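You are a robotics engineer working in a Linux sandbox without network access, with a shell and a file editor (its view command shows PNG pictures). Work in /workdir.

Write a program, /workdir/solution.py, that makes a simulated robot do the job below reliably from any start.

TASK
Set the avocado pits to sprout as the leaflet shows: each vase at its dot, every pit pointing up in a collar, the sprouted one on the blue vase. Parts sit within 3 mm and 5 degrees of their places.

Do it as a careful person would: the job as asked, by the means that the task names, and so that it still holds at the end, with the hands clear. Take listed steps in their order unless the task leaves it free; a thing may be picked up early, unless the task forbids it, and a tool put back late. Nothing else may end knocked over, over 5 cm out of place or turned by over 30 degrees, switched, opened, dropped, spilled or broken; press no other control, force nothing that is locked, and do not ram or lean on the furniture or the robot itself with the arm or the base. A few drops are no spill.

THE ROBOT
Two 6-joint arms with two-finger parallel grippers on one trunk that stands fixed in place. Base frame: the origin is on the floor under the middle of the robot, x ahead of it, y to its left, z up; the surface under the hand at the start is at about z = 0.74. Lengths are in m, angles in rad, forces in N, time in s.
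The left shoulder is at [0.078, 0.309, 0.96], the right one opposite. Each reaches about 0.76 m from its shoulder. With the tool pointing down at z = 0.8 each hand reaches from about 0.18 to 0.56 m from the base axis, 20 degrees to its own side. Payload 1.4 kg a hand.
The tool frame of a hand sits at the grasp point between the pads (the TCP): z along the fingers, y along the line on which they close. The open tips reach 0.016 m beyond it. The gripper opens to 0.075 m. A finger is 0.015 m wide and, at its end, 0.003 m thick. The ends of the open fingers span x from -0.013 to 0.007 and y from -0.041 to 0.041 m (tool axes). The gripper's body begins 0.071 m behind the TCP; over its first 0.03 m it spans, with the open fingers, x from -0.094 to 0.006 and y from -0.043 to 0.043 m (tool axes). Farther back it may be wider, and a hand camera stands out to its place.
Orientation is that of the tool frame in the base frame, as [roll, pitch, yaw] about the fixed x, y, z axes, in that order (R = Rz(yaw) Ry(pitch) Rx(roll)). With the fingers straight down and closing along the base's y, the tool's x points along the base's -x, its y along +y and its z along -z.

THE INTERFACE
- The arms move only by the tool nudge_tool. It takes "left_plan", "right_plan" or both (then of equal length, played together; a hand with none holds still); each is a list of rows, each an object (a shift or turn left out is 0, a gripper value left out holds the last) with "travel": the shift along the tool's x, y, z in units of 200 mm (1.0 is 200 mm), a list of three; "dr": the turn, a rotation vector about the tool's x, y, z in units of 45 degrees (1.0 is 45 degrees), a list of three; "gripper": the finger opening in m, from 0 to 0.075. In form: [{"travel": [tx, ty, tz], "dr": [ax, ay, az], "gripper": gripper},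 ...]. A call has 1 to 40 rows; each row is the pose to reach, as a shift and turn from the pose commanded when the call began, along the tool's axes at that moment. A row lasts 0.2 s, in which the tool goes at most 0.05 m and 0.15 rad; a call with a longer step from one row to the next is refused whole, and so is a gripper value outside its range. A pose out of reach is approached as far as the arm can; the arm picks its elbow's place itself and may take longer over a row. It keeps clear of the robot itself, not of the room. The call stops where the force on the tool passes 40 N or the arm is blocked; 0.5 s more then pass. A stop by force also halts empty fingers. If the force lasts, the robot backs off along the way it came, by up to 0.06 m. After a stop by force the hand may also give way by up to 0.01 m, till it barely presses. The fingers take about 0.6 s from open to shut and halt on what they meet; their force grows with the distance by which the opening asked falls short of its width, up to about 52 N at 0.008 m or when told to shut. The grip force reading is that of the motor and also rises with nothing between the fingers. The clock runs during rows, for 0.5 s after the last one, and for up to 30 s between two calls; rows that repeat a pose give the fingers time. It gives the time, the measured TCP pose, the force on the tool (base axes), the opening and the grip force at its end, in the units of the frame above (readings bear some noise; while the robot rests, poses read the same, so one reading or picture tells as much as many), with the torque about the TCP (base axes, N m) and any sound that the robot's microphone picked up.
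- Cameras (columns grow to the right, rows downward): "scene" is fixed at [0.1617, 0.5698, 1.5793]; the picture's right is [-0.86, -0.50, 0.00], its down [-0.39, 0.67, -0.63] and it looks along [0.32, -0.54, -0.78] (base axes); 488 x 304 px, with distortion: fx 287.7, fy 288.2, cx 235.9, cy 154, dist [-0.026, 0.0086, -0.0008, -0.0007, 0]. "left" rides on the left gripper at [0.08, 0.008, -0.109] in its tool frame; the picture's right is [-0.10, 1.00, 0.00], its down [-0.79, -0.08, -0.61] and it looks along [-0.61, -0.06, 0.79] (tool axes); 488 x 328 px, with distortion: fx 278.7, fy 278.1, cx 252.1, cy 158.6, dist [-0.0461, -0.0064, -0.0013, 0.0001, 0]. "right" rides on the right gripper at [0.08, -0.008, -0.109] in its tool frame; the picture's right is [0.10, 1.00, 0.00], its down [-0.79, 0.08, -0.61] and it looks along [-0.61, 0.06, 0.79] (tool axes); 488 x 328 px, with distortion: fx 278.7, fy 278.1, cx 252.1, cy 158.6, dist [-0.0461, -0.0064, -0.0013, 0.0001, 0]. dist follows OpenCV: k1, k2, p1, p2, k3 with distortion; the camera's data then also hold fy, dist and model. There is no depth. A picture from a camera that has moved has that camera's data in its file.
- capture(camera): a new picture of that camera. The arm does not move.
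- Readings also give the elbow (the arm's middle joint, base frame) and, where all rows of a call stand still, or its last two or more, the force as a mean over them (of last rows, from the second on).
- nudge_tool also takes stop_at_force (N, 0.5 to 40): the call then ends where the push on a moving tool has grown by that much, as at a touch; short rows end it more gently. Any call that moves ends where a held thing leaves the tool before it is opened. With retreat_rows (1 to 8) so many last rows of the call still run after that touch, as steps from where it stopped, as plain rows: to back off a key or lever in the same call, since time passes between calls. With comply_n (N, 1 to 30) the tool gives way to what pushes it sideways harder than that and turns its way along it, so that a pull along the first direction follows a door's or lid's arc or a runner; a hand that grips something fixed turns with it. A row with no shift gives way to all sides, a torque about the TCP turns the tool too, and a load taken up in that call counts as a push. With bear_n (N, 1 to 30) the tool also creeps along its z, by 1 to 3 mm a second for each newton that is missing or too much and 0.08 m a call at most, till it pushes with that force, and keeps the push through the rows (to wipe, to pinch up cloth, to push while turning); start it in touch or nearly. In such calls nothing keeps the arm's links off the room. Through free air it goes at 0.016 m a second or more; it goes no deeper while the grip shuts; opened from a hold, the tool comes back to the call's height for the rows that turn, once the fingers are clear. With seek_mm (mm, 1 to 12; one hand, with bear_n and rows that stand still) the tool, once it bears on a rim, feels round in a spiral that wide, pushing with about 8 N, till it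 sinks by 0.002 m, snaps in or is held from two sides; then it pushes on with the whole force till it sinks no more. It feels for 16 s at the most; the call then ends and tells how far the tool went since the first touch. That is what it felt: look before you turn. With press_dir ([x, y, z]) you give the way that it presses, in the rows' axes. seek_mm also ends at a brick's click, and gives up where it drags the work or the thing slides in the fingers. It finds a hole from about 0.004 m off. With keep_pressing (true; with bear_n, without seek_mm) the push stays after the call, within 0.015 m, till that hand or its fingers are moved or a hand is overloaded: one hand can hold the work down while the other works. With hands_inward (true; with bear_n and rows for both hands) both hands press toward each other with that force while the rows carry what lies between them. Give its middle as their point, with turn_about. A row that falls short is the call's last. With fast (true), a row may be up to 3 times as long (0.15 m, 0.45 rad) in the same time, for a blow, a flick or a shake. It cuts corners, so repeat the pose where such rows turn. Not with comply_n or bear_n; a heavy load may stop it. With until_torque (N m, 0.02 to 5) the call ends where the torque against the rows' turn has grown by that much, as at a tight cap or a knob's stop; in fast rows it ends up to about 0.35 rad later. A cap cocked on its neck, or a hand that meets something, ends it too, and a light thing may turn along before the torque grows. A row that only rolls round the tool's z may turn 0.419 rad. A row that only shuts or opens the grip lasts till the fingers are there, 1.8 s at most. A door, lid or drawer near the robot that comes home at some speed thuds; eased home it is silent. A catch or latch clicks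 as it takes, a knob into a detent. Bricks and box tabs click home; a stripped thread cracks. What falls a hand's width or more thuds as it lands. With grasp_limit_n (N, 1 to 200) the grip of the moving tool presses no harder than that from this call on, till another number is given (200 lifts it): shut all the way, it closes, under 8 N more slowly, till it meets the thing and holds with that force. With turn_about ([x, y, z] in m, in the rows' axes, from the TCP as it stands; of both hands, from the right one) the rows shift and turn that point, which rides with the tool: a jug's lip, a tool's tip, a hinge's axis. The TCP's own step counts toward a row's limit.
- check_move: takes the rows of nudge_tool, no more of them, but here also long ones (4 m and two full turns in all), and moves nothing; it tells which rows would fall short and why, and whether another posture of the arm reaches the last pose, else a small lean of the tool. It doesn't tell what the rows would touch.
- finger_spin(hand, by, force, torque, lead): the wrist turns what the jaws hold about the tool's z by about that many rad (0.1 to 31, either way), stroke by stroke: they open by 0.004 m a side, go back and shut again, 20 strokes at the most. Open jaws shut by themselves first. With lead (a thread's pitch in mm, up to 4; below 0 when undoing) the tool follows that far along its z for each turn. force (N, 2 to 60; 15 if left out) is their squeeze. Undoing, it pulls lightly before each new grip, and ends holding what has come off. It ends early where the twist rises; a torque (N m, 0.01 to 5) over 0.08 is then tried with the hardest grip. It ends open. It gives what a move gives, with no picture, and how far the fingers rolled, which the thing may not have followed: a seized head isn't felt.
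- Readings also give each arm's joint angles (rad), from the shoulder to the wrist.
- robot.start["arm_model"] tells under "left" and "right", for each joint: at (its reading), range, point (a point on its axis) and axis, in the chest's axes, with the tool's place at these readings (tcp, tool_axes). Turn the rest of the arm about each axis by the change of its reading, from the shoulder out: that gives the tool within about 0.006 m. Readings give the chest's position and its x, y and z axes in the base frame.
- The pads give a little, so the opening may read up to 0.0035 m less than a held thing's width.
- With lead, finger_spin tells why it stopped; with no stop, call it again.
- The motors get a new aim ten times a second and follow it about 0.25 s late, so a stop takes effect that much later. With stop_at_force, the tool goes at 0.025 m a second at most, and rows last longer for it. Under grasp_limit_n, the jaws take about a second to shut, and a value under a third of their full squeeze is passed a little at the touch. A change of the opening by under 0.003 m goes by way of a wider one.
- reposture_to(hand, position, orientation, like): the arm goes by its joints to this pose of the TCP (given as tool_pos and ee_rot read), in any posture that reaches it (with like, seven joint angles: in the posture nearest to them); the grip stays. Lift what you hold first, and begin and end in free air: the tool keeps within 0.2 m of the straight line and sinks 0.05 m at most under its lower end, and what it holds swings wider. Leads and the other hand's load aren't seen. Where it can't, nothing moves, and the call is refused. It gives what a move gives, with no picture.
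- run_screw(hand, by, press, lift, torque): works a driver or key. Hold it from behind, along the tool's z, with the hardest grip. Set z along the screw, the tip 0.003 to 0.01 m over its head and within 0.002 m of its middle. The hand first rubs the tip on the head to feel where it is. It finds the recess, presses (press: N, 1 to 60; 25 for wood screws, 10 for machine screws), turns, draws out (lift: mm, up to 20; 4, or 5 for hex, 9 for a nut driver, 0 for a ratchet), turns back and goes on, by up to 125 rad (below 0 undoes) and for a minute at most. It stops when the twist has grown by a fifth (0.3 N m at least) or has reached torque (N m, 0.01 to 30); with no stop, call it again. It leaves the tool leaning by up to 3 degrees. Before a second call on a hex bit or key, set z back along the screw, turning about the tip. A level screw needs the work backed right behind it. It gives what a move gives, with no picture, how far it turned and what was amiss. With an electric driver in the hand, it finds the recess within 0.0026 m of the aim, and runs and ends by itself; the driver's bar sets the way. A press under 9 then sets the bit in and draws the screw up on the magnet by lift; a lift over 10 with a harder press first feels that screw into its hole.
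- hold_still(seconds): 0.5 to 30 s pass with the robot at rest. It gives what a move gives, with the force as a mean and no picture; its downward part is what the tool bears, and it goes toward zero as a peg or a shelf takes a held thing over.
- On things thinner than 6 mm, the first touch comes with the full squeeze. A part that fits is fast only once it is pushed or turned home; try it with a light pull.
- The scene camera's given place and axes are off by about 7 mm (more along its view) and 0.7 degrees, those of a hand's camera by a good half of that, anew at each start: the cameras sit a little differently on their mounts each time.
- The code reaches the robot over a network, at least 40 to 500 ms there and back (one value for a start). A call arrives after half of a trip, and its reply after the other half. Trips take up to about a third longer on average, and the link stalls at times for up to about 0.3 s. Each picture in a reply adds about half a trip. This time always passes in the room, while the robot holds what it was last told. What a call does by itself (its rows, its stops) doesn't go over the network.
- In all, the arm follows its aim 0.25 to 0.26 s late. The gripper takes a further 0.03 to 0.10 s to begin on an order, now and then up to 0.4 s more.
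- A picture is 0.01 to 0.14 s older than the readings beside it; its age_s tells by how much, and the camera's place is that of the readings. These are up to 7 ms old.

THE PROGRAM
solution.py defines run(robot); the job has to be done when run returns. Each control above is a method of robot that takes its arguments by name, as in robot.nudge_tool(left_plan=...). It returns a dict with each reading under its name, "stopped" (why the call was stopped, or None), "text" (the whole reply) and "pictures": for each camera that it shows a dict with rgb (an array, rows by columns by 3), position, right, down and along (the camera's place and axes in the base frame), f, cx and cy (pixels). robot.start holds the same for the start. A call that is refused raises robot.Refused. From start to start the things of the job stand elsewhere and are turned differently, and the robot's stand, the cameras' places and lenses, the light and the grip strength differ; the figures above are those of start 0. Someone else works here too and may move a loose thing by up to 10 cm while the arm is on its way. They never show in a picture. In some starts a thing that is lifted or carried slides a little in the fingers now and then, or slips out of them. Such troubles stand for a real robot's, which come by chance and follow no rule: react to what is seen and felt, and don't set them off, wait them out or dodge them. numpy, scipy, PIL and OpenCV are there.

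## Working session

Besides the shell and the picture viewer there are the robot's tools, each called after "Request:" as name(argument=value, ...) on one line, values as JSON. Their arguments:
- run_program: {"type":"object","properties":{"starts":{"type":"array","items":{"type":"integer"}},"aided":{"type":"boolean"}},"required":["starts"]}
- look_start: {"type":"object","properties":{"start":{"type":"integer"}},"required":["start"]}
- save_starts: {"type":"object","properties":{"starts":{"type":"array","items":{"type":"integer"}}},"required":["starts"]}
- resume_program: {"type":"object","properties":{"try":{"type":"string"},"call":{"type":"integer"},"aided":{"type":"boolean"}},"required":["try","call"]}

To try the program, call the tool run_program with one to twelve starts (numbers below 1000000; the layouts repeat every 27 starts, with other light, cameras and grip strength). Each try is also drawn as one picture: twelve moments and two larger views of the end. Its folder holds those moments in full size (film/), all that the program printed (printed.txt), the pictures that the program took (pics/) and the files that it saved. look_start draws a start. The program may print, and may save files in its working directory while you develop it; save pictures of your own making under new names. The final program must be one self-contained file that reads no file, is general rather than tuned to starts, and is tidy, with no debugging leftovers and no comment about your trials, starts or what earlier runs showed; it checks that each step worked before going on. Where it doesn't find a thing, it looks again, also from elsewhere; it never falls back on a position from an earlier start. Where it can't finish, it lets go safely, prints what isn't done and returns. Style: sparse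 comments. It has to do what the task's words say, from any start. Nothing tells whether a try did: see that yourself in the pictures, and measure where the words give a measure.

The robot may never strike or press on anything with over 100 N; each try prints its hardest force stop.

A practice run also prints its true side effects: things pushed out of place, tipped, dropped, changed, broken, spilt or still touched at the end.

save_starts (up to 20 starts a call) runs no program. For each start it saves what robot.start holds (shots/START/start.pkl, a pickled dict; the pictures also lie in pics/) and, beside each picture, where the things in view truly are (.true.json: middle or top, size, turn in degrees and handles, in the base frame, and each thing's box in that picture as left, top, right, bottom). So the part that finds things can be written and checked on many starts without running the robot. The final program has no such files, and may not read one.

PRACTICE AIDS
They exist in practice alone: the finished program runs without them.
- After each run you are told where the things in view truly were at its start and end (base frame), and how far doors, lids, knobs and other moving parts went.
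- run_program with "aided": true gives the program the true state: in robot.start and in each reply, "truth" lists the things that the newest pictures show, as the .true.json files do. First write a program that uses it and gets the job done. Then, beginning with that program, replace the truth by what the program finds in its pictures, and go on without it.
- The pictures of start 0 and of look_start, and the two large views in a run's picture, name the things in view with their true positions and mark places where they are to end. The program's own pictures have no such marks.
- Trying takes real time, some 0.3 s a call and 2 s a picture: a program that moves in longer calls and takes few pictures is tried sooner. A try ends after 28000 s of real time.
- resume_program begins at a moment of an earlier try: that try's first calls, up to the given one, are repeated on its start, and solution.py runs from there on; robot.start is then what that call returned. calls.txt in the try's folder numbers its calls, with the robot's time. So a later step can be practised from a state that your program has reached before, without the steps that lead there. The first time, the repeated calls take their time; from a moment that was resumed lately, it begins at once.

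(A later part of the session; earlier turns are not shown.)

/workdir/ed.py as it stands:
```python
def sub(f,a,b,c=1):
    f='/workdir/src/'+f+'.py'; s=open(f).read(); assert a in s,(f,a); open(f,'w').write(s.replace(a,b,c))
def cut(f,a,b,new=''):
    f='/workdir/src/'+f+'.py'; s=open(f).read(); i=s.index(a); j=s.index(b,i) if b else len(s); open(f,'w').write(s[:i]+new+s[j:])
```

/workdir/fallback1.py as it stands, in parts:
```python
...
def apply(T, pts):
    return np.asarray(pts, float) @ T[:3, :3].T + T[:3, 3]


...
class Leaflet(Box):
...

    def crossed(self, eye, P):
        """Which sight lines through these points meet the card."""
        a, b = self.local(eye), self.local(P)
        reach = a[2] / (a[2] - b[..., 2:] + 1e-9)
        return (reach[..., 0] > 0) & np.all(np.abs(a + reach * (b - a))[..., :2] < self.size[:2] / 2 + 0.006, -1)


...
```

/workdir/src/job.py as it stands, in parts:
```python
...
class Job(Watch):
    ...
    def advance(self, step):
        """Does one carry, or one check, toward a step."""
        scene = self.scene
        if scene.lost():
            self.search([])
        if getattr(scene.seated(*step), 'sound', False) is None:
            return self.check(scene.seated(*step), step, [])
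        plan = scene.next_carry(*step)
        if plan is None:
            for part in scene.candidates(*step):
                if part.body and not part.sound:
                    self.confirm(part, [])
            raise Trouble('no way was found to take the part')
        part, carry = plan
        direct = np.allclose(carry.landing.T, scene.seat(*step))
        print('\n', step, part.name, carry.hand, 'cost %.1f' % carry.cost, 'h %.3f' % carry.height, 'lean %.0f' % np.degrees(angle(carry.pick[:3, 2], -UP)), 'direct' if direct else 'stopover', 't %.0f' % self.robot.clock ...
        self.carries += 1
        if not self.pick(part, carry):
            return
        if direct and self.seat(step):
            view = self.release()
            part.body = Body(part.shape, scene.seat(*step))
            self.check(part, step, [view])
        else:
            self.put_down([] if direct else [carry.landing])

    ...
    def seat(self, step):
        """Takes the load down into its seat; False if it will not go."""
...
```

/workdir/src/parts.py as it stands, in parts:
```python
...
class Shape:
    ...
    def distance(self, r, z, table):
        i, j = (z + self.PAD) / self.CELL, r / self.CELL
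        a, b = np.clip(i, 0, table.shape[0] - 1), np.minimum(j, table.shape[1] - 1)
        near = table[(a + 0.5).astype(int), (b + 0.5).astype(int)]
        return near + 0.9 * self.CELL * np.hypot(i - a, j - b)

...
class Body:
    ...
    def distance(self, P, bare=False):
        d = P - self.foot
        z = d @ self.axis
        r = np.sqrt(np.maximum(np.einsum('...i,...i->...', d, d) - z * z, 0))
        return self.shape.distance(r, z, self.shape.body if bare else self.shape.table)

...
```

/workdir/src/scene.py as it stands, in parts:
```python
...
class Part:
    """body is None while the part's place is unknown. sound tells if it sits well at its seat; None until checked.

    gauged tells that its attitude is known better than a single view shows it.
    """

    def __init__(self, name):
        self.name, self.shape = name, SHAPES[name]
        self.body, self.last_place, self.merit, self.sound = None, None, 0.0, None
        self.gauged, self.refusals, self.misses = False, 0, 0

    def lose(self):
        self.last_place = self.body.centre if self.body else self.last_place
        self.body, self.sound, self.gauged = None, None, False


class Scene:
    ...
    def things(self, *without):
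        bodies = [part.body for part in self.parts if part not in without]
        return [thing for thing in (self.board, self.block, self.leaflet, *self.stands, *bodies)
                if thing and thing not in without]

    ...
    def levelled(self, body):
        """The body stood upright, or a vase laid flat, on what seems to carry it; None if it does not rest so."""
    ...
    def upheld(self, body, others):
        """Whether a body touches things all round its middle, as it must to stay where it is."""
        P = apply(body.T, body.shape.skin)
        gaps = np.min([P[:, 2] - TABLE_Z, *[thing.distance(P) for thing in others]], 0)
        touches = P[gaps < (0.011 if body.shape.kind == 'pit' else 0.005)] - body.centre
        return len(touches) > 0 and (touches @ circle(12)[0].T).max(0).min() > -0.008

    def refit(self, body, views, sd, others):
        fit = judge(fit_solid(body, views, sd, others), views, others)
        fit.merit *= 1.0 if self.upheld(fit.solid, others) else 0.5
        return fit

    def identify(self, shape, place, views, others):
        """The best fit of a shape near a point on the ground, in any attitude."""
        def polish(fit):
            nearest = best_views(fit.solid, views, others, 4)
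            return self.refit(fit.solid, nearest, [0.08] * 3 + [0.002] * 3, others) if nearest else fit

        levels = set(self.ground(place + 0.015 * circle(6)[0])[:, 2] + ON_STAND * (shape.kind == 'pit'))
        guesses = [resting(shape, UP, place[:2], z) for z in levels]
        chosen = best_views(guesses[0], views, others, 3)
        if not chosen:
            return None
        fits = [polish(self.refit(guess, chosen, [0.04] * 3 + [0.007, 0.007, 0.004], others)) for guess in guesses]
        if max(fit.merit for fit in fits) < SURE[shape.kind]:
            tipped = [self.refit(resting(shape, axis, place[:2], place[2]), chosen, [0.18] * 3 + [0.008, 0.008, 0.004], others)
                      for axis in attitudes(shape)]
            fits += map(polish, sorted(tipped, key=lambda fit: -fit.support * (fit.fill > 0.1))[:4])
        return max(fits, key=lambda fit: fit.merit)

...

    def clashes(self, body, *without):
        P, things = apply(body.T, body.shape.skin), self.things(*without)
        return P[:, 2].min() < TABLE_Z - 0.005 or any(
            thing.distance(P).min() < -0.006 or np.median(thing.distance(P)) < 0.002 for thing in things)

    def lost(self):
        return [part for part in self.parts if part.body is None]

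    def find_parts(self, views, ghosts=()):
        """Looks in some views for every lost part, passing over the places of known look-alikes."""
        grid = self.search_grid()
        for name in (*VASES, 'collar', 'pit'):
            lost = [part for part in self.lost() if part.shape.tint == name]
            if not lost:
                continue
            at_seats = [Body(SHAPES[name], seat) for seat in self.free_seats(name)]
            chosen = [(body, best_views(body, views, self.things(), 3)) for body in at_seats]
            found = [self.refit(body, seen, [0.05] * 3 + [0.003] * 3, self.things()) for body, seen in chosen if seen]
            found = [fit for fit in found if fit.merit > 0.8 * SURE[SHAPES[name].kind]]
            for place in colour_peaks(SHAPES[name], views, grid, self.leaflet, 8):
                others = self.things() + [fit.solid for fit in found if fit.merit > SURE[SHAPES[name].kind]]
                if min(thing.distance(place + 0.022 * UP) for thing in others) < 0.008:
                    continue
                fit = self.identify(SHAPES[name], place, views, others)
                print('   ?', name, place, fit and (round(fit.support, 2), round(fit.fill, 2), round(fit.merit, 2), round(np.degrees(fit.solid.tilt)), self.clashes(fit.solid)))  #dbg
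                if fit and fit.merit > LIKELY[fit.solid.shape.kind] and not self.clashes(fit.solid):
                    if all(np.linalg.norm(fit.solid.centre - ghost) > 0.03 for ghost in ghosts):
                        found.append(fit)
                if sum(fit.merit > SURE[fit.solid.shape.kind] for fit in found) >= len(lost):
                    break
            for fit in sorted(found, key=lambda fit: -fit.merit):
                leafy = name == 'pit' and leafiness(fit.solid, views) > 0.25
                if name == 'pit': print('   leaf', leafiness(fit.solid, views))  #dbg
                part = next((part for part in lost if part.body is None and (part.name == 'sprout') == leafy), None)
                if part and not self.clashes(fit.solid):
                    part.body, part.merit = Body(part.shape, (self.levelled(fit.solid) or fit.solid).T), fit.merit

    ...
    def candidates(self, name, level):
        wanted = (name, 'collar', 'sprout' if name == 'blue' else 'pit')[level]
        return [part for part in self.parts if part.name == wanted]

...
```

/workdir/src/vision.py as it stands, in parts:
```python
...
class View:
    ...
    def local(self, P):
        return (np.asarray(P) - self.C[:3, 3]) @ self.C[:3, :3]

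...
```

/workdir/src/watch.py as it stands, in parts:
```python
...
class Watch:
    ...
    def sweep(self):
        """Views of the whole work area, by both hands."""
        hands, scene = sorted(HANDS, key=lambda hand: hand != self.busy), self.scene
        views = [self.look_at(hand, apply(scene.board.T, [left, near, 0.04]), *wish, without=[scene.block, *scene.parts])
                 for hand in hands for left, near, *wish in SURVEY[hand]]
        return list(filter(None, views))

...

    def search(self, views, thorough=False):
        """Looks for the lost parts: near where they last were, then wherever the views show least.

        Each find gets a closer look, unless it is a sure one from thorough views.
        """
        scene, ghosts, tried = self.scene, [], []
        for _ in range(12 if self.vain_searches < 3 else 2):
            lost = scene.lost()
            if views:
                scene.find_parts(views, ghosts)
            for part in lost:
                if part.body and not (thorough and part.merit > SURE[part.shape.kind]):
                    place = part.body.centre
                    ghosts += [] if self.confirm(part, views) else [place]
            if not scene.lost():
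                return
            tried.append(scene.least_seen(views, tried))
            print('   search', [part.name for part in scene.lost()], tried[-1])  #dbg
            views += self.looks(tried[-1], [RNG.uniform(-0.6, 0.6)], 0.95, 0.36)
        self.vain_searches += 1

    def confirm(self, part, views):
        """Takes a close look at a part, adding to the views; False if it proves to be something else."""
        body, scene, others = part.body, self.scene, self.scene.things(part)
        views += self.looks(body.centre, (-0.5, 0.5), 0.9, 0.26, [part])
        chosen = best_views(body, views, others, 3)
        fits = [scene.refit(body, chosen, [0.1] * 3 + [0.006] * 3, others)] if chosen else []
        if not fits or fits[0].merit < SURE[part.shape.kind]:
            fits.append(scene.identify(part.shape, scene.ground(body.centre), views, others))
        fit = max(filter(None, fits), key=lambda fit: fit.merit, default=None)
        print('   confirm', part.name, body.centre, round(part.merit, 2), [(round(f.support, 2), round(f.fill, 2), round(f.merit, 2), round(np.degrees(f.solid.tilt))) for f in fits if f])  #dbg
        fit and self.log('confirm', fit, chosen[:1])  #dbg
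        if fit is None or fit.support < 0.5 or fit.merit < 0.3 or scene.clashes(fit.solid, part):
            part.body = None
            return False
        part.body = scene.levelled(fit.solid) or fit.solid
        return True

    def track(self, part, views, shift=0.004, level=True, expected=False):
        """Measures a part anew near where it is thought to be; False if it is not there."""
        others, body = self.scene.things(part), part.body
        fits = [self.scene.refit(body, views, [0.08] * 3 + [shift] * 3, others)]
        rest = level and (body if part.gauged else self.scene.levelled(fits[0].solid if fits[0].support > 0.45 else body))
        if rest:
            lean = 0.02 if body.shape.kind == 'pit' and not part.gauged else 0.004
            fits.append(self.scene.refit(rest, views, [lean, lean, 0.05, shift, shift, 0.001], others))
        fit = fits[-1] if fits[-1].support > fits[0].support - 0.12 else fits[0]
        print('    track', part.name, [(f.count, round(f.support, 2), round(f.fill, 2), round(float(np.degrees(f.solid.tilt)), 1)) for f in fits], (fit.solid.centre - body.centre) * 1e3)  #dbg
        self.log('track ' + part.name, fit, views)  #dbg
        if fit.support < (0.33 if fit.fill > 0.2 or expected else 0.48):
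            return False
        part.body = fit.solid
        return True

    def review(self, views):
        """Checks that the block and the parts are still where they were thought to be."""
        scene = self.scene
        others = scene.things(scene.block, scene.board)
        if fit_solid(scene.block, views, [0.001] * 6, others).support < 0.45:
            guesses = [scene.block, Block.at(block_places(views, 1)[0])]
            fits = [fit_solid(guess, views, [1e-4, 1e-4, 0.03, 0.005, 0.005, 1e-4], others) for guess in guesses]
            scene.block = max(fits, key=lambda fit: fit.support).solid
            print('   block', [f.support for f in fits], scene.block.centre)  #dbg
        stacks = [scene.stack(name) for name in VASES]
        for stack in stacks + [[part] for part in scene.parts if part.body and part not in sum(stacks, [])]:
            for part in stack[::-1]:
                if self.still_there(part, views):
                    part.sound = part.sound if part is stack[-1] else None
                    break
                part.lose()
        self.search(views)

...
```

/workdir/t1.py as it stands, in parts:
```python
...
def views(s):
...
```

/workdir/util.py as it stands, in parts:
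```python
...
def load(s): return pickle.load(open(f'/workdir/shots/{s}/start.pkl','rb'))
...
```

View /workdir/v/sheet.png

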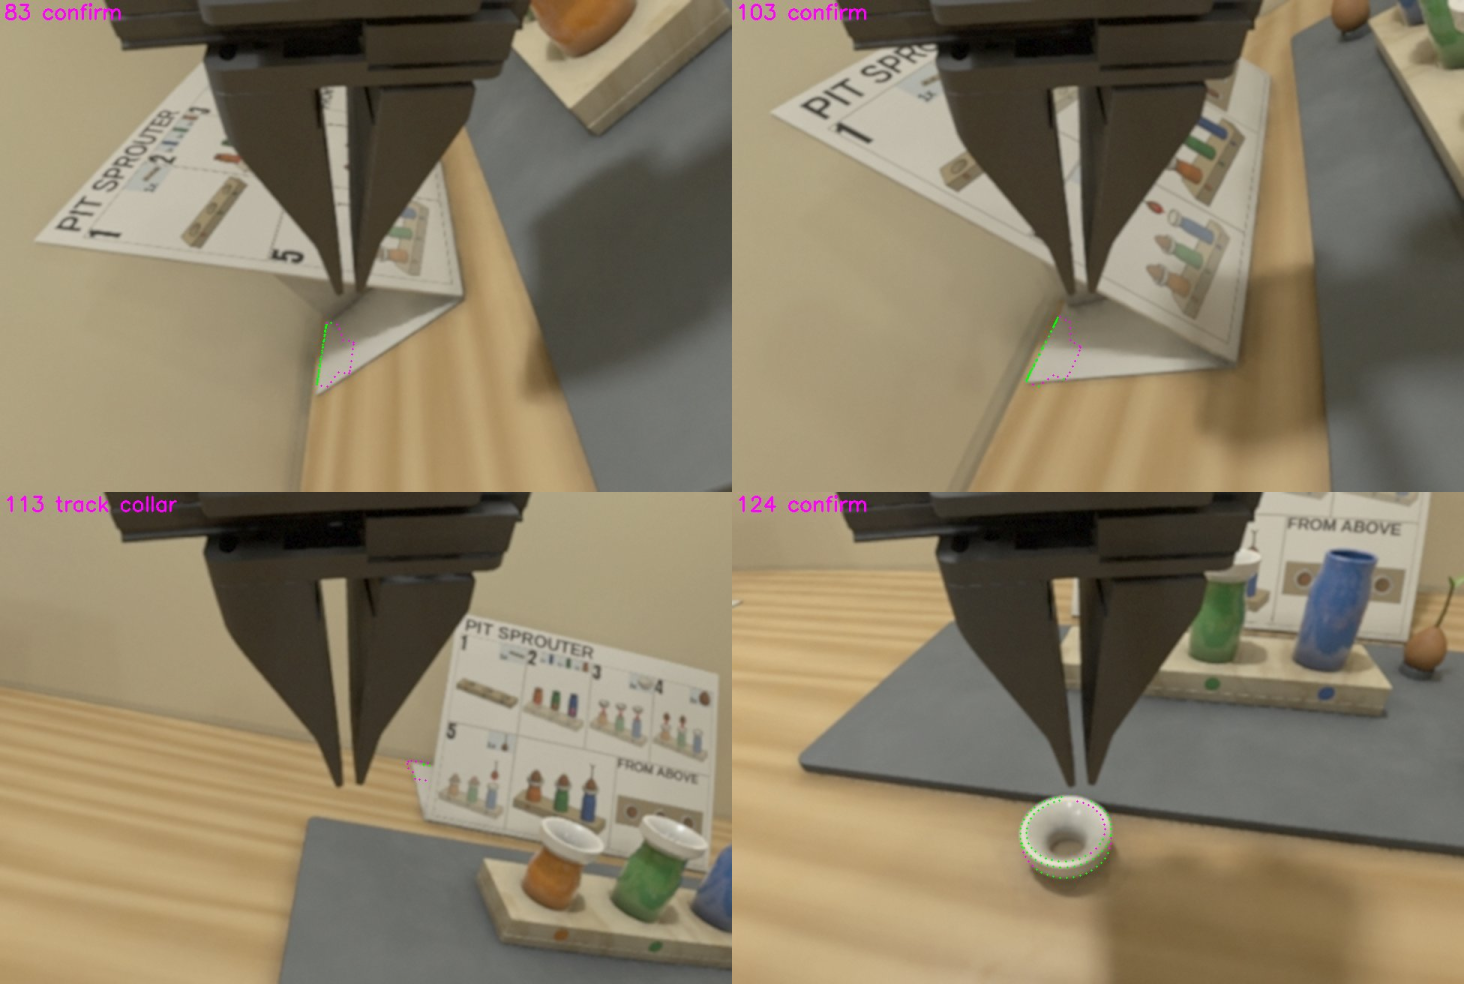

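```bash
cd /workdir; cat > e6.py <<'E'
from ed import *
cut('watch','    def track(','    def review(','''    def track(self, part, views, shift=0.004, level=True, expected=False):
        """Measures a part anew near where it is thought to be; False if it is not there."""
        fit, kind = self.scene.follow(part, views, shift, level), part.shape.kind
        if fit.trust < 0.55 and not expected:
            wide = self.scene.follow(part, views, 0.018, level)
            fit = wide if wide.trust > max(fit.trust + 0.08, 0.55) and wide.fill > 0.2 else fit
        print('    track', part.name, fit.count, round(fit.support, 2), round(fit.trust, 2), round(fit.fill, 2), round(float(np.degrees(fit.solid.tilt)), 1), (fit.solid.centre - part.body.centre) * 1e3)  #dbg
        self.log('track ' + part.name, fit, views)  #dbg
        # The more often a part has seemed to be gone, the more likely it is just hard to see.
        strict = not expected and (fit.fill < 0.2 or kind == 'vase')
        if fit.trust < max(0.48 - 0.05 * part.doubts if strict else 0, 0.32):
            part.doubts += 1
            return False
        part.body = fit.solid
        return True

''')
sub('scene','    def identify(','''    def follow(self, part, views, shift, level):
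        """A part's fit near its last pose, at rest if `level` and it fits so. trust is its support, less if it is sunk or afloat."""
        others, body = self.things(part), part.body
        fits = [self.refit(body, views, [0.08] * 3 + [shift] * 3, others)]
        near = fits[0].solid if fits[0].support > 0.45 else body
        rest = level and (body if part.gauged else self.levelled(near))
        if rest:
            lean = 0.02 if body.shape.kind == 'pit' and not part.gauged else 0.004
            fits.append(self.refit(rest, views, [lean, lean, 0.05, shift, shift, 0.001], others))
        for fit in fits:
            fit.trust = fit.support - 0.1 * (not fit.upheld) - 0.15 * self.sunk(fit.solid)
        return fits[-1] if fits[-1].trust > fits[0].trust - 0.12 else fits[0]

    def identify(''')
sub('scene',"        fit.merit *= 1.0 if self.upheld(fit.solid, others) else 0.5\n","        fit.upheld = self.upheld(fit.solid, others)\n        fit.merit *= 1.0 if fit.upheld else 0.5\n")
cut('scene','    def clashes(','    def lost(','''    def sunk(self, body):
        P = apply(body.T, body.shape.skin)
        return min(P[:, 2].min() - TABLE_Z, self.board.distance(P).min(), self.block.distance(P).min()) < -0.006

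    def clashes(self, body, *without):
        P = apply(body.T, body.shape.skin)
        gaps = [thing.distance(P) for thing in self.things(*without)]
        return self.sunk(body) or any(gap.min() < -0.006 or np.median(gap) < 0.002 for gap in gaps)

''')
sub('scene',"self.gauged, self.refusals, self.misses = False, 0, 0","self.gauged, self.doubts, self.refusals, self.misses = False, 0, 0, 0")
sub('scene','''    gauged tells that its attitude is known better than a single view shows it.
''','''    gauged tells that its attitude is known better than a single view shows it. doubts, refusals and misses count how
    often it was not seen at its place, failed a check, and did not go into its seat.
''')
sub('scene',"if fit and fit.merit > LIKELY[fit.solid.shape.kind] and not self.clashes(fit.solid):\n                    if all(np.linalg.norm(fit.solid.centre - ghost) > 0.03 for ghost in ghosts):",
"if fit and fit.merit > LIKELY[fit.solid.shape.kind] and not self.clashes(fit.solid):\n                    place = fit.solid.centre\n                    if not self.leaflet.hides(place) and all(np.linalg.norm(place - ghost) > 0.03 for ghost in ghosts):")
sub('shapes',"    def crossed(self",'''    def hides(self, P):
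        """Whether a point is behind the card, where its white stand is."""
        x, _, z = self.local(P)
        return abs(x) < self.size[0] / 2 + 0.02 and z < -0.03

    def crossed(self''')
sub('watch',"    def search(self, views, thorough=False):","    def search(self, views, thorough=False, ghosts=()):")
sub('watch',"        Each find gets a closer look, unless it is a sure one from thorough views.\n","        Each find gets a closer look, unless it is a sure one from thorough views. ghosts are places passed over for now.\n")
sub('watch',"""        scene, ghosts, tried = self.scene, [], []
        for _ in range(12 if self.vain_searches < 3 else 2):
            lost = scene.lost()
""","""        scene, ghosts, tried = self.scene, list(ghosts), []
        for attempt in range(12 if self.vain_searches < 3 else 2):
            lost, ghosts = scene.lost(), [] if attempt % 4 == 3 else ghosts
""")
sub('watch',"fit.support < 0.5 or fit.merit < 0.3","fit.support < (0.42 if part.shape.kind == 'vase' else 0.5) or fit.merit < 0.3")
sub('job',"""            for part in scene.candidates(*step):
                if part.body and not part.sound:
                    self.confirm(part, [])
""","""            # What cannot be taken may have been measured badly, or be a look-alike.
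            for part in [part for part in scene.candidates(*step) if part.body and not part.sound]:
                part.lose()
                self.search(self.sweep(), ghosts=[part.last_place])
""")
E
python e6.py; export OMP_NUM_THREADS=1; python - <<'E'
import sys,pickle
sys.path.insert(0,'/workdir/src')
from job import *
sc=pickle.load(open('runs/034_start21/scene.pkl','rb'))
for P in ([.86,.31,.76],[.70,.11,.76],[.72,.11,.76],[.76,.11,.76],[.8,.37,.76]): print(P,sc.leaflet.local(np.array(P)).round(3),sc.leaflet.hides(np.array(P)))
E
grep -n "def load_view\|def scene_of\|def rebuild" *.py | head; sed -n 1,30p t19.py
```

```text
[0.86, 0.31, 0.76] [ 0.198  0.073 -0.106] True
[0.7, 0.11, 0.76] [-0.009  0.148  0.024] False
[0.72, 0.11, 0.76] [-0.008  0.138  0.007] False
[0.76, 0.11, 0.76] [-0.006  0.118 -0.028] False
[0.8, 0.37, 0.76] [ 0.255  0.104 -0.052] False
t7.py:2:def scene_of(d):
from t16 import *
import parts
np.set_printoptions(precision=2,suppress=True,linewidth=200)
D=[x for x in pickle.load(open('v/vases.pkl','rb')) if x['standing']]
for x in D: x['v']={k:view_of(l) for k,l in (('pick',x['pick']),('lift',x['lift']),('over',x['over'][0]))}
H=dict(orange=70,green=90,blue=110)
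def shapes(neck,sh,ch,lipd):
    S={}
    for n,h in H.items():
        lip=h-lipd; o=[(0,0),(23.5-ch,0),(23.5,ch),(23.5,h-27-sh*2),(21.2-sh,h-18),(19.5-neck,h-10),(19.7-neck,lip),(16.5,lip)]
        S[n]=Shape('vase',n,o,[(16.5,h-10),(20.5,h-27),(20.5,4),(0,4)],[(19.7-neck,lip,0),(16.5,lip,1)])
    return S
P=dict(body=2.,upper=2.,thin=.0003,tint=.6)
def edges(self,view,others=()):
    eye,R=view.C[:3,3],self.T[:3,:3]
    X,tangent,outward,shade,tint=self.shape.outline(apply(inv(self.T),eye),np.linalg.norm(eye-self.centre)/70)
    Q=apply(self.T,X); free=view.shows(Q)&self.unhidden(Q,eye); h=self.shape.height
    body=(X[:,2]<h-.028)&(X[:,2]>.0015); upper=(X[:,2]>=h-.028)&(X[:,2]<h-.001)
    Q=apply(self.T,X-(P['thin']*body+.0003*upper)[:,None]*outward)
    tint=np.where(body,P['tint'],tint)
    return Edges(view,Q[free],tangent[free]@R.T,outward[free]@R.T,shade[free],tint[free],view.colour(self.shape.tint),np.where(body,P['body'],np.where(upper,P['upper'],1.))[free])
def test(tag,S,sd=(.006,.008,.006,.003,.0006,.002)):
    E=[]
    for x in D:
        row=[]
        for k,l in (('lift',x['lift']),('over',x['over'][0])):
            v=x['v'][k]; b=Body(S[x['name']],l['T']); tool=l['C']@inv(l['mount'])
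            f=fit_solid(b,[v],list(sd),(),tool[:3,:3]); ah=unit((b.centre-l['C'][:3,3])*[1,1,0])
            row+=[(f.solid.centre-apply(l['C'],x['true']))@ah*1e3,f.support]
        E.append(row+[(b.centre-apply(l['C'],x['true']))@ah*1e3])
```

```bash
cd /workdir; ls; ls src; wc -l src/*.py; cat main_dev.py; cat build.py; cat brief.sh
```

```text
an1.pkl
an1.py
an10.py
an11.py
an12.py
an13.py
an14.py
an15.py
an16.py
an2.pkl
an2.py
an20.py
an21.py
an3.py
an4.py
an5.py
an6.py
an7.py
an8.py
an9.py
brief.sh
build.py
e1.py
e2.py
e3.py
e4.py
e5.py
e6.py
ed.py
exp1.py
fallback1.py
final.py
judge.py
main_dev.py
pics
runs
sheet.py
shots
solution.py
src
src_bak1
src_bak2
src_bak3
start0
t1.py
t10.py
t11.py
t12.py
t13.py
t14.py
t15.py
t16.py
t17.py
t18.py
t19.py
t2.py
t20.py
t21.py
t22.py
t23.py
t24.py
t25.py
t26.py
t27.py
t28.py
t3.py
t4.py
t5.py
t6.py
t7.py
t8.py
t9.py
truths.txt
util.py
v
__pycache__
arm.py
bot0.py
calib.py
dev.py
exp.py
find.py
job.py
kin.py
parts.py
plan.py
scene.py
shapes.py
vision.py
watch.py
   141 src/arm.py
    31 src/bot0.py
   111 src/calib.py
    53 src/dev.py
    33 src/exp.py
   124 src/find.py
   286 src/job.py
   127 src/kin.py
   147 src/parts.py
   279 src/plan.py
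   298 src/scene.py
   178 src/shapes.py
   253 src/vision.py
   237 src/watch.py
  2298 total
import sys
sys.path.insert(0,'/workdir/src')
from dev import *
def run(robot):
    def body(job):
        try: job.work()
        finally: job.finish()
    dev_run(robot,body)
import re,sys
mods='kin vision shapes parts calib arm find plan scene watch job'.split()
head='''"""Sets avocado pits to sprout: three vases in the block, a collar on each, and a pit upright in each collar.

The hand cameras are calibrated on the fingers, the slate board and the block. Every part is found by fitting its
outline to pictures, measured again before it is taken and while it is held, and checked once it is in its seat.
"""
from contextlib import suppress
from functools import partial

import cv2
import numpy as np
from scipy.ndimage import distance_transform_edt, gaussian_filter1d, maximum_filter
from scipy.spatial.transform import Rotation
'''
titles=dict(kin='Geometry and kinematics',vision='Pictures and edge fitting',shapes='The gripper and the fixtures',parts='The parts',calib='Calibration',arm='Arm motion',find='Finding things in pictures',plan='Planning ways and grasps',scene='The scene',watch='Looking',job='The job')
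out=[head]
for m in mods:
    L=[l for l in open(f'/workdir/src/{m}.py').read().split('\n') if not l.endswith('#dbg') and not re.match(r'(from \S+ )?import ',l)]
    body=re.sub(r'\n\n\n(    )',r'\n\n\1','\n'.join(L).strip('\n'))
    out.append('\n\n# ---- %s ----\n\n%s\n'%(titles[m],body))
open(sys.argv[1] if sys.argv[1:] else '/workdir/solution.py','w').write(''.join(out))
#!/bin/bash
for d in "$@"; do echo "== $d"; grep -E "^ ?\(|check False|STOP|TROUBLE|search|Error|Trouble|block|SABO|PINCH" runs/$d/full.txt | sed -E "s/, \('[a-z]+', \[[^]]*\], [0-9]+\)\]$/]/; s/ +/ /g; s/; the commanded pose is now the measured one//; s/ cost / /; s/direct //; s/stopped in //" | tr -d "'" | cut -c1-130; done
```

```bash
cd /workdir; cat src/job.py src/dev.py
```

```text
from contextlib import suppress
from watch import *

STEPS = [(name, level) for level in range(3) for name in VASES]
# For each level: how far a part goes down into what carries it, how much nearer its seat is than it looks from
# behind the load, and the tilt that passes at a first check.
ENTRY = (SOCKET_DEPTH, COLLAR_SINK, 0.012)
NEARER = (0.0003, 0.0007, 0.0)
GOOD_TILT = np.radians([8.0, 2.5, 3.0])
FAIR_TILT, CREEPING_TILT = np.radians([4.1, 2.0])
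# The steps, forward and aside, by which the aim is varied while a part does not go in.
PROBES = np.array([(1, 0), (-1, 0), (0, 1), (0, -1), (2, 0), (1, 1), (1, -1), (-2, 0), (-1, 1), (-1, -1)])


class Load:
    """A part in the fingers, which let it go at `opening`.

    body is its pose in the tool's frame; grasped is that pose as of the last slip.
    """

    def __init__(self, arm, part, body, opening):
        self.arm, self.part, self.body, self.grasped, self.opening = arm, part, body, body, opening

    def measure(self, view, others=()):
        tool, turn = self.arm.tool, 0.025 if self.part.shape.kind == 'pit' else 0.006
        body, R = self.grasped.moved(tool), tool[:3, :3]
        play = [0.02, 0.001, 0.0008] if self.part.shape.kind == 'vase' else [0.012, 0.0006, 0.0006]
        fit = fit_solid(body, [view], [turn, play[0], turn, play[1], 0.0004, play[2]], others, R)
        fits = [fit]  #dbg
        for spread in (1, 3, 6):
            slide = min(0.004 * spread, self.part.shape.height / 6)
            slid = fit_solid(body, [view], [turn, 0.08 * spread, turn, slide, 0.0004, slide], others, R)
            fits.append(slid)  #dbg
            if slid.support > fit.support + 0.08:
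                fit, self.grasped = slid, slid.solid.moved(inv(tool))
            if fit.support > (0.75 if self.part.shape.kind == 'pit' else 0.5):
                break
        print('    in hand', [(f.count, round(f.support, 2), np.round(f.x[:6] * [57, 57, 57, 1e3, 1e3, 1e3], 1).tolist()) for f in fits], self.arm.width)  #dbg
        self.job.log('in hand', fit, [view])  #dbg
        self.body = fit.solid.moved(inv(tool))


class Job(Watch):
    load, carries, finishing = None, 0, False

    def obstacles(self, hand):
        return [solid for solid in super().obstacles(hand) if not self.load or solid is not self.load.part.body]

    def work(self):
        self.survey()
        for step in STEPS:
            self.doubt_leaning_pits()
            self.complete(step)
        self.finishing = True
        for _ in range(3):
            self.review(self.looks(self.scene.block.centre + 0.09 * UP, (-0.4, 0.4), 0.45, 0.3, self.scene.parts))
            self.doubt_leaning_pits()
            carries = self.carries
            for step in self.undone():
                self.complete(step)
            if self.carries == carries:
                return

    def doubt_leaning_pits(self):
        """A pit that leans in its collar slowly leans further, so it is due for a new check."""
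        for pit in [self.scene.seated(name, 2) for name in VASES]:
            if pit and pit.sound and pit.body.tilt > CREEPING_TILT:
                pit.sound = None

    def undone(self):
        return [step for step in STEPS if self.scene is None or not self.scene.is_done(*step)]

    def complete(self, step):
        upset = False
        for _ in range(14):
            try:
                if upset:
                    self.unload()
                    self.review(self.sweep())
                    upset = False
                waiting = [earlier for earlier in self.undone() if STEPS.index(earlier) <= STEPS.index(step)]
                if not waiting:
                    return
                self.advance(waiting[0])
            except Trouble as trouble:
                print('  TROUBLE', trouble)  #dbg
                upset = True
        if step in self.undone():
            raise Trouble('a part could not be seated')

    def advance(self, step):
        """Does one carry, or one check, toward a step."""
        scene = self.scene
        if scene.lost():
            self.search([])
        if getattr(scene.seated(*step), 'sound', False) is None:
            return self.check(scene.seated(*step), step, [])
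        plan = scene.next_carry(*step)
        if plan is None:
            # What cannot be taken may have been measured badly, or be a look-alike.
            for part in [part for part in scene.candidates(*step) if part.body and not part.sound]:
                part.lose()
                self.search(self.sweep(), ghosts=[part.last_place])
            raise Trouble('no way was found to take the part')
        part, carry = plan
        direct = np.allclose(carry.landing.T, scene.seat(*step))
        print('\n', step, part.name, carry.hand, 'cost %.1f' % carry.cost, 'h %.3f' % carry.height, 'lean %.0f' % np.degrees(angle(carry.pick[:3, 2], -UP)), 'direct' if direct else 'stopover', 't %.0f' % self.robot.clock)  #dbg
        self.carries += 1
        if not self.pick(part, carry):
            return
        if direct and self.seat(step):
            view = self.release()
            part.body = Body(part.shape, scene.seat(*step))
            self.check(part, step, [view])
        else:
            self.put_down([] if direct else [carry.landing])

    def pick(self, part, carry):
        arm, grip = self.use(carry.hand), grip_for(part.shape)
        planned, hold = part.body, part.body.moved(inv(carry.pick))
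        tall, opening = part.shape.kind == 'vase', carry.width + grip.before
        away = stand_off(arm.hand, carry.pick, opening, self.scene.surroundings(), tall and planned)
        self.go(arm, away, opening)
        view = arm.look()
        if not self.track(part, [view], 0.006):
            bar(arm.hand, carry.pick)
            part.lose()
            self.search([view])
            return False
        if np.linalg.norm(part.body.centre - planned.centre) > 0.008 or angle(part.body.axis, planned.axis) > 0.15:
            return False
        arrived = arm.move(shifted(aligned(hold, part.body, carry.pick), 0.003 * UP), stop_at_force=15)
        if arrived and self.track(part, [arm.look()] + [view] * tall, 0.002, expected=True):
            arm.settle(aligned(hold, part.body, carry.pick), 0.0007, stop_at_force=15)
            print('    at', (arm.tool - aligned(hold, part.body, carry.pick))[:3, 3] * 1e3, arm.force)  #dbg
            held = part.body.moved(inv(arm.tool))
            arm.grip(0, grasp_limit_n=grip.force)
            print('    shut', arm.width, (part.body.moved(inv(arm.tool)).foot - held.foot) * 1e3)  #dbg
            if abs(arm.width - carry.width + 0.001) < 0.004:
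                axis = held.axis if part.shape.kind == 'pit' else unit(held.axis * [1, 0, 1])
                middle = (held.foot + carry.height * held.axis) * [1, 0, 1]
                held = Body(part.shape, pose(upright(axis), middle - carry.height * axis))
                self.load = Load(arm, part, held, carry.width + grip.after)
                self.load.job = self  #dbg
                if not arm.move(shifted(arm.tool, LIFT * UP)):
                    raise Trouble('the lift was stopped')
                self.look_at_load()
                return True
            arm.grip(opening)
        arm.move(away)
        bar(arm.hand, carry.pick)
        part.lose()
        return False

    def look_at_load(self):
        load = self.load
        if load.arm.width < 0.012:
            raise Trouble('the part slipped out')
        view = load.arm.look()
        load.measure(view, self.scene.things(load.part))
        return view

    def hover(self, goal, height):
        """Brings the load over a goal; gives the tool's pose at the goal, or None if there is none."""
        load = self.load
        cost, T = set_down(load.arm.hand, load.body, load.opening, goal, self.scene.surroundings(load.part))
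        if cost == np.inf:
            return None
        self.go(load.arm, shifted(T, height * UP), held=load.body)
        return T

    def sight(self, step, T, carrier):
        """Measures the load and its carrier in one view; gives the tool's pose that joins them, and the carrier."""
        scene, load, (name, level) = self.scene, self.load, step
        view, known = self.look_at_load(), scene.carrier(*step)
        others = [thing for thing in scene.things(load.part, scene.board) if thing is not known]
        others.append(load.body.moved(load.arm.tool))
        turn = (0.003, 0.004, 0.012)[level]
        fit = fit_solid(carrier, [view], [turn, turn, 0.004, 0.0015, 0.0015, 0.001], others)
        if fit.support < 0.55 and (level or fit.count > 40):
            wide = fit_solid(known, [view], [turn + 0.006, turn + 0.006, 0.01, 0.004, 0.004, 0.004], others)
            fit = wide if wide.support > fit.support + 0.1 else fit
        print('    under', fit.count, round(fit.support, 2), (fit.solid.centre - known.centre) * 1e3, level == 1 and fit.solid.showing(view, others))  #dbg
        self.log('under', fit, [view])  #dbg
        if fit.support > 0.3 and (level or fit.count > 20):
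            carrier = fit.solid
        elif carrier is known and fit.count > 25 and view.C[2, 3] > known.centre[2] + 0.03:
            if level != 1 or known.showing(view, others)[1] < 0.4:
                raise Trouble('the seat is not where it was')
        return aligned(load.body, Body(load.part.shape, scene.seat(name, level, carrier)), T), carrier

    def seat(self, step):
        """Takes the load down into its seat; False if it will not go."""
        arm, level, carrier = self.load.arm, step[1], self.scene.carrier(*step)
        T = self.hover(Body(self.load.part.shape, self.scene.seat(*step)), ENTRY[level] + 0.018)
        if T is None:
            return False
        ahead, part = unit(np.cross(T[:3, 1], UP)), self.load.part
        for attempt in range(5):
            forward, aside = PROBES[part.misses % len(PROBES)] * (0.0013 if level else 0.002) * (attempt > 0)
            part.misses += attempt > 0
            offset = (forward - NEARER[level]) * ahead + aside * np.cross(UP, ahead)
            for height in (ENTRY[level] + 0.006, 0.004 if level else ENTRY[level] + 0.0025):
                T, carrier = self.sight(step, T, carrier)
                arm.lower(shifted(T, offset + height * UP), 0.006)
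            T, carrier = self.sight(step, T, carrier)
            T = shifted(T, offset)
            left = arm.alight(T) if level else arm.lower(T, 0.003)
            print('  down', (arm.tool - T)[:3, 3] * 1e3, self.true(self.load.part))  #dbg
            if left < 0.004:
                return True
            arm.move(shifted(T, (ENTRY[level] + 0.012) * UP))
        return False

    def put_down(self, landings):
        """Sets the load on the first of some landings, or else of the free spots, that the hand can reach."""
        load, part = self.load, self.load.part
        as_held = [tool_axes(heading, 0.5) @ load.body.axis for heading in (0, 0.7, -0.7)]
        for landing in landings + self.scene.stopovers(part) + self.scene.stopovers(part, axes=as_held):
            T = self.hover(landing, 0.025)
            if T is not None:
                self.look_at_load()
                load.arm.lower(shifted(aligned(load.body, landing, T), -0.001 * UP), 0.005)
                views = [self.release()]
                if not (self.gauge(part, views) if part.shape.kind == 'pit' else self.track(part, views, 0.006)):
                    part.lose()
                    self.search(views)
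                return
        raise Trouble('there is no place to put the part down')

    def release(self):
        """Opens the fingers and draws back; gives a view from there."""
        arm, part, opening = self.load.arm, self.load.part, self.load.opening
        part.body, part.sound, part.gauged, self.load = self.load.body.moved(arm.tool), None, False, None
        arm.grip(opening)
        arm.move(stand_off(arm.hand, arm.tool, opening, self.scene.surroundings()), stop_at_force=15)
        return arm.look()

    def check(self, part, step, views):
        """Measures how a part sits at its seat."""
        seat, level = self.scene.seat(*step), step[1]
        if not (self.gauge(part, views) if level == 2 or not views else self.track(part, views, 0.002, level == 0)):
            part.lose()
            return self.search(views)
        allowed = FAIR_TILT if self.finishing else min(GOOD_TILT[level] + 0.007 * part.refusals, FAIR_TILT)
        upright_enough = part.body.tilt < max(allowed, GOOD_TILT[level])
        part.sound = bool(upright_enough and np.linalg.norm(part.body.foot - seat[:3, 3]) < 0.007)
        part.refusals += not part.sound
        print('  check', part.sound, part.body.axis * 57.3, (part.body.foot - seat[:3, 3]) * 1e3, self.true(part))  #dbg
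        if part.sound and level == 0:
            part.body = Body(part.shape, seat)

    def unload(self):
        """Puts down what the fingers still hold, or else notes it as lost."""
        load = self.load
        if load and load.arm.grip(0) and load.arm.width > 0.012:
            self.put_down([])
        elif load:
            load.part.body, self.load = load.body.moved(load.arm.tool), None
            load.part.lose()

    def finish(self):
        """Lets go of any load and takes the hands clear."""
        with suppress(Trouble):
            self.unload()
        if self.load:
            arm = self.load.arm
            arm.lower(shifted(arm.tool, (TABLE_Z - arm.tool[2, 3]) * UP), 0.01)
            self.release()
        if self.scene and self.busy:
            arm = self.arms[self.busy]
            try:
                self.go(arm, self.park(self.busy))
            except Trouble:
                self.rise(arm)


def run(robot):
    job = Job(robot)
    for stage in (job.work, job.finish):
        try:
            stage()
        except Exception as trouble:
            print('Stopped:', trouble)
    left = ['%s %s' % (('the', 'a collar on the', 'a pit on the')[level], name + ' vase') for name, level in job.undone()]
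    print('Not in place: ' + ', '.join(left) if left else 'All three pits are set to sprout.')
import pickle,sys,time
from job import *
np.set_printoptions(precision=2,suppress=True,linewidth=200)
class Rec:
    def __init__(s,r): s.r=r; s.start=r.start; s.Refused=r.Refused; s.truth=r.start.get('truth'); s.n=0; s.clock=0; s.limit=3000
    def capture(s,**k):
        x=s.r.capture(**k); s.truth=x.get('truth'); s.n+=1; return x
    def nudge_tool(s,**k):
        assert s.clock<s.limit,'time'
        x=s.r.nudge_tool(**k); s.clock=x['clock']; return x
    def things(s):
        j=s.job
        return j.scene and [(type(t).__name__,[n for n in SHAPES if SHAPES[n] is getattr(t,'shape',0)],(j.load.body.moved(j.load.arm.tool) if j.load and t is j.load.part.body else t).T) for t in j.scene.things()]
    def __getattr__(s,n): return getattr(s.r,n)
LOG=[]
def draw(fit,view,k=2):
    im=cv2.resize(np.clip(255*(view.pic['rgb']/255)**.7,0,255).astype(np.uint8),None,fx=k,fy=k,interpolation=cv2.INTER_CUBIC); n=0
    for e in getattr(fit,'edges',[]):
        for u in e.uv:
            if e.view is view: cv2.circle(im,(int((u[0]+.5)*k),int((u[1]+.5)*k)),1,(0,255,0) if fit.agree[n]>.5 else (255,0,255),-1)
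            n+=1
    return im
def log(self,tag,fit,views):
    print('[%d]'%len(LOG),end='')
    for v in views:
        im=np.ascontiguousarray(draw(fit,v)[::-1,::-1]); cv2.putText(im,'%d %s'%(len(LOG),tag),(5,25),0,.9,(255,0,255),2); cv2.imwrite('fit%03d.jpg'%len(LOG),im[...,::-1],[cv2.IMWRITE_JPEG_QUALITY,85])
        LOG.append(dict(tag=tag,pic=v.pic,C=v.C,width=v.width,hand=v.hand,slate=v.slate,mount=self.arms[v.hand].mount,T=fit.solid.T,truth=self.robot.truth,
                        things=[(type(t).__name__,[n for n in SHAPES if SHAPES[n] is getattr(t,'shape',0)],t.T) for t in self.scene.things()]))
Watch.log=log
WORD=dict(orange='orange',green='green',blue='blue',collar='collar',pit='plain',sprout='sprouted')
def true(job,part):
    near=job.load.body.moved(job.load.arm.tool).centre if job.load else part.body.centre
    L=sorted([t for t in job.robot.truth or [] if 'centre' in t and any(w in t['name'] for w in ('vase','collar','pit')) and 'block' not in t['name']],key=lambda t:np.linalg.norm(np.array(t['centre'])-near))
    return [(t['name'].split()[0],t['centre'],t.get('tilt')) for t in L[:2]]
Watch.true=true
class Tee:
    def __init__(s): s.f=open('full.txt','w')
    def write(s,t): s.f.write(t); s.f.flush()
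    def flush(s): pass
def dev_run(robot,body):
    out=sys.stdout; sys.stdout=Tee(); job=Job(Rec(robot)); job.robot.job=job; t=time.process_time()
    try: body(job)
    except Exception:
        import traceback; traceback.print_exc(file=sys.stdout)
    finally:
        sys.stdout=out; pickle.dump((LOG,Arm.shots,getattr(job,'calibration',0)),open('log.pkl','wb')); pickle.dump(Arm.trace,open('trace.pkl','wb')); pickle.dump(job.scene,open('scene.pkl','wb'))
        L=open('full.txt').read().split('\n'); print('cpu %.0f pics %d'%(time.process_time()-t,job.robot.n),'done',job.scene and ''.join(str(int(job.scene.is_done(*s))) for s in STEPS),'trouble',sum('TROUBLE' in l for l in L),L[-2][:60])
def restore(job,run):
    L,shots,cal=pickle.load(open(f'/workdir/runs/{run}/log.pkl','rb')); sc=job.scene=pickle.load(open(f'/workdir/runs/{run}/scene.pkl','rb')); job.calibration=cal
    for h,a in job.arms.items():
        a.errors,a.mount=cal.errors(h),cal.mounts[h]; a.slate=[l['slate'] for l in L if l['hand']==h][-1]
    for i,p in enumerate(sc.parts):
        q=sc.parts[i]=Part(p.name); q.sound,q.merit=p.sound,p.merit; q.body=p.body and Body(q.shape,p.body.T)
```

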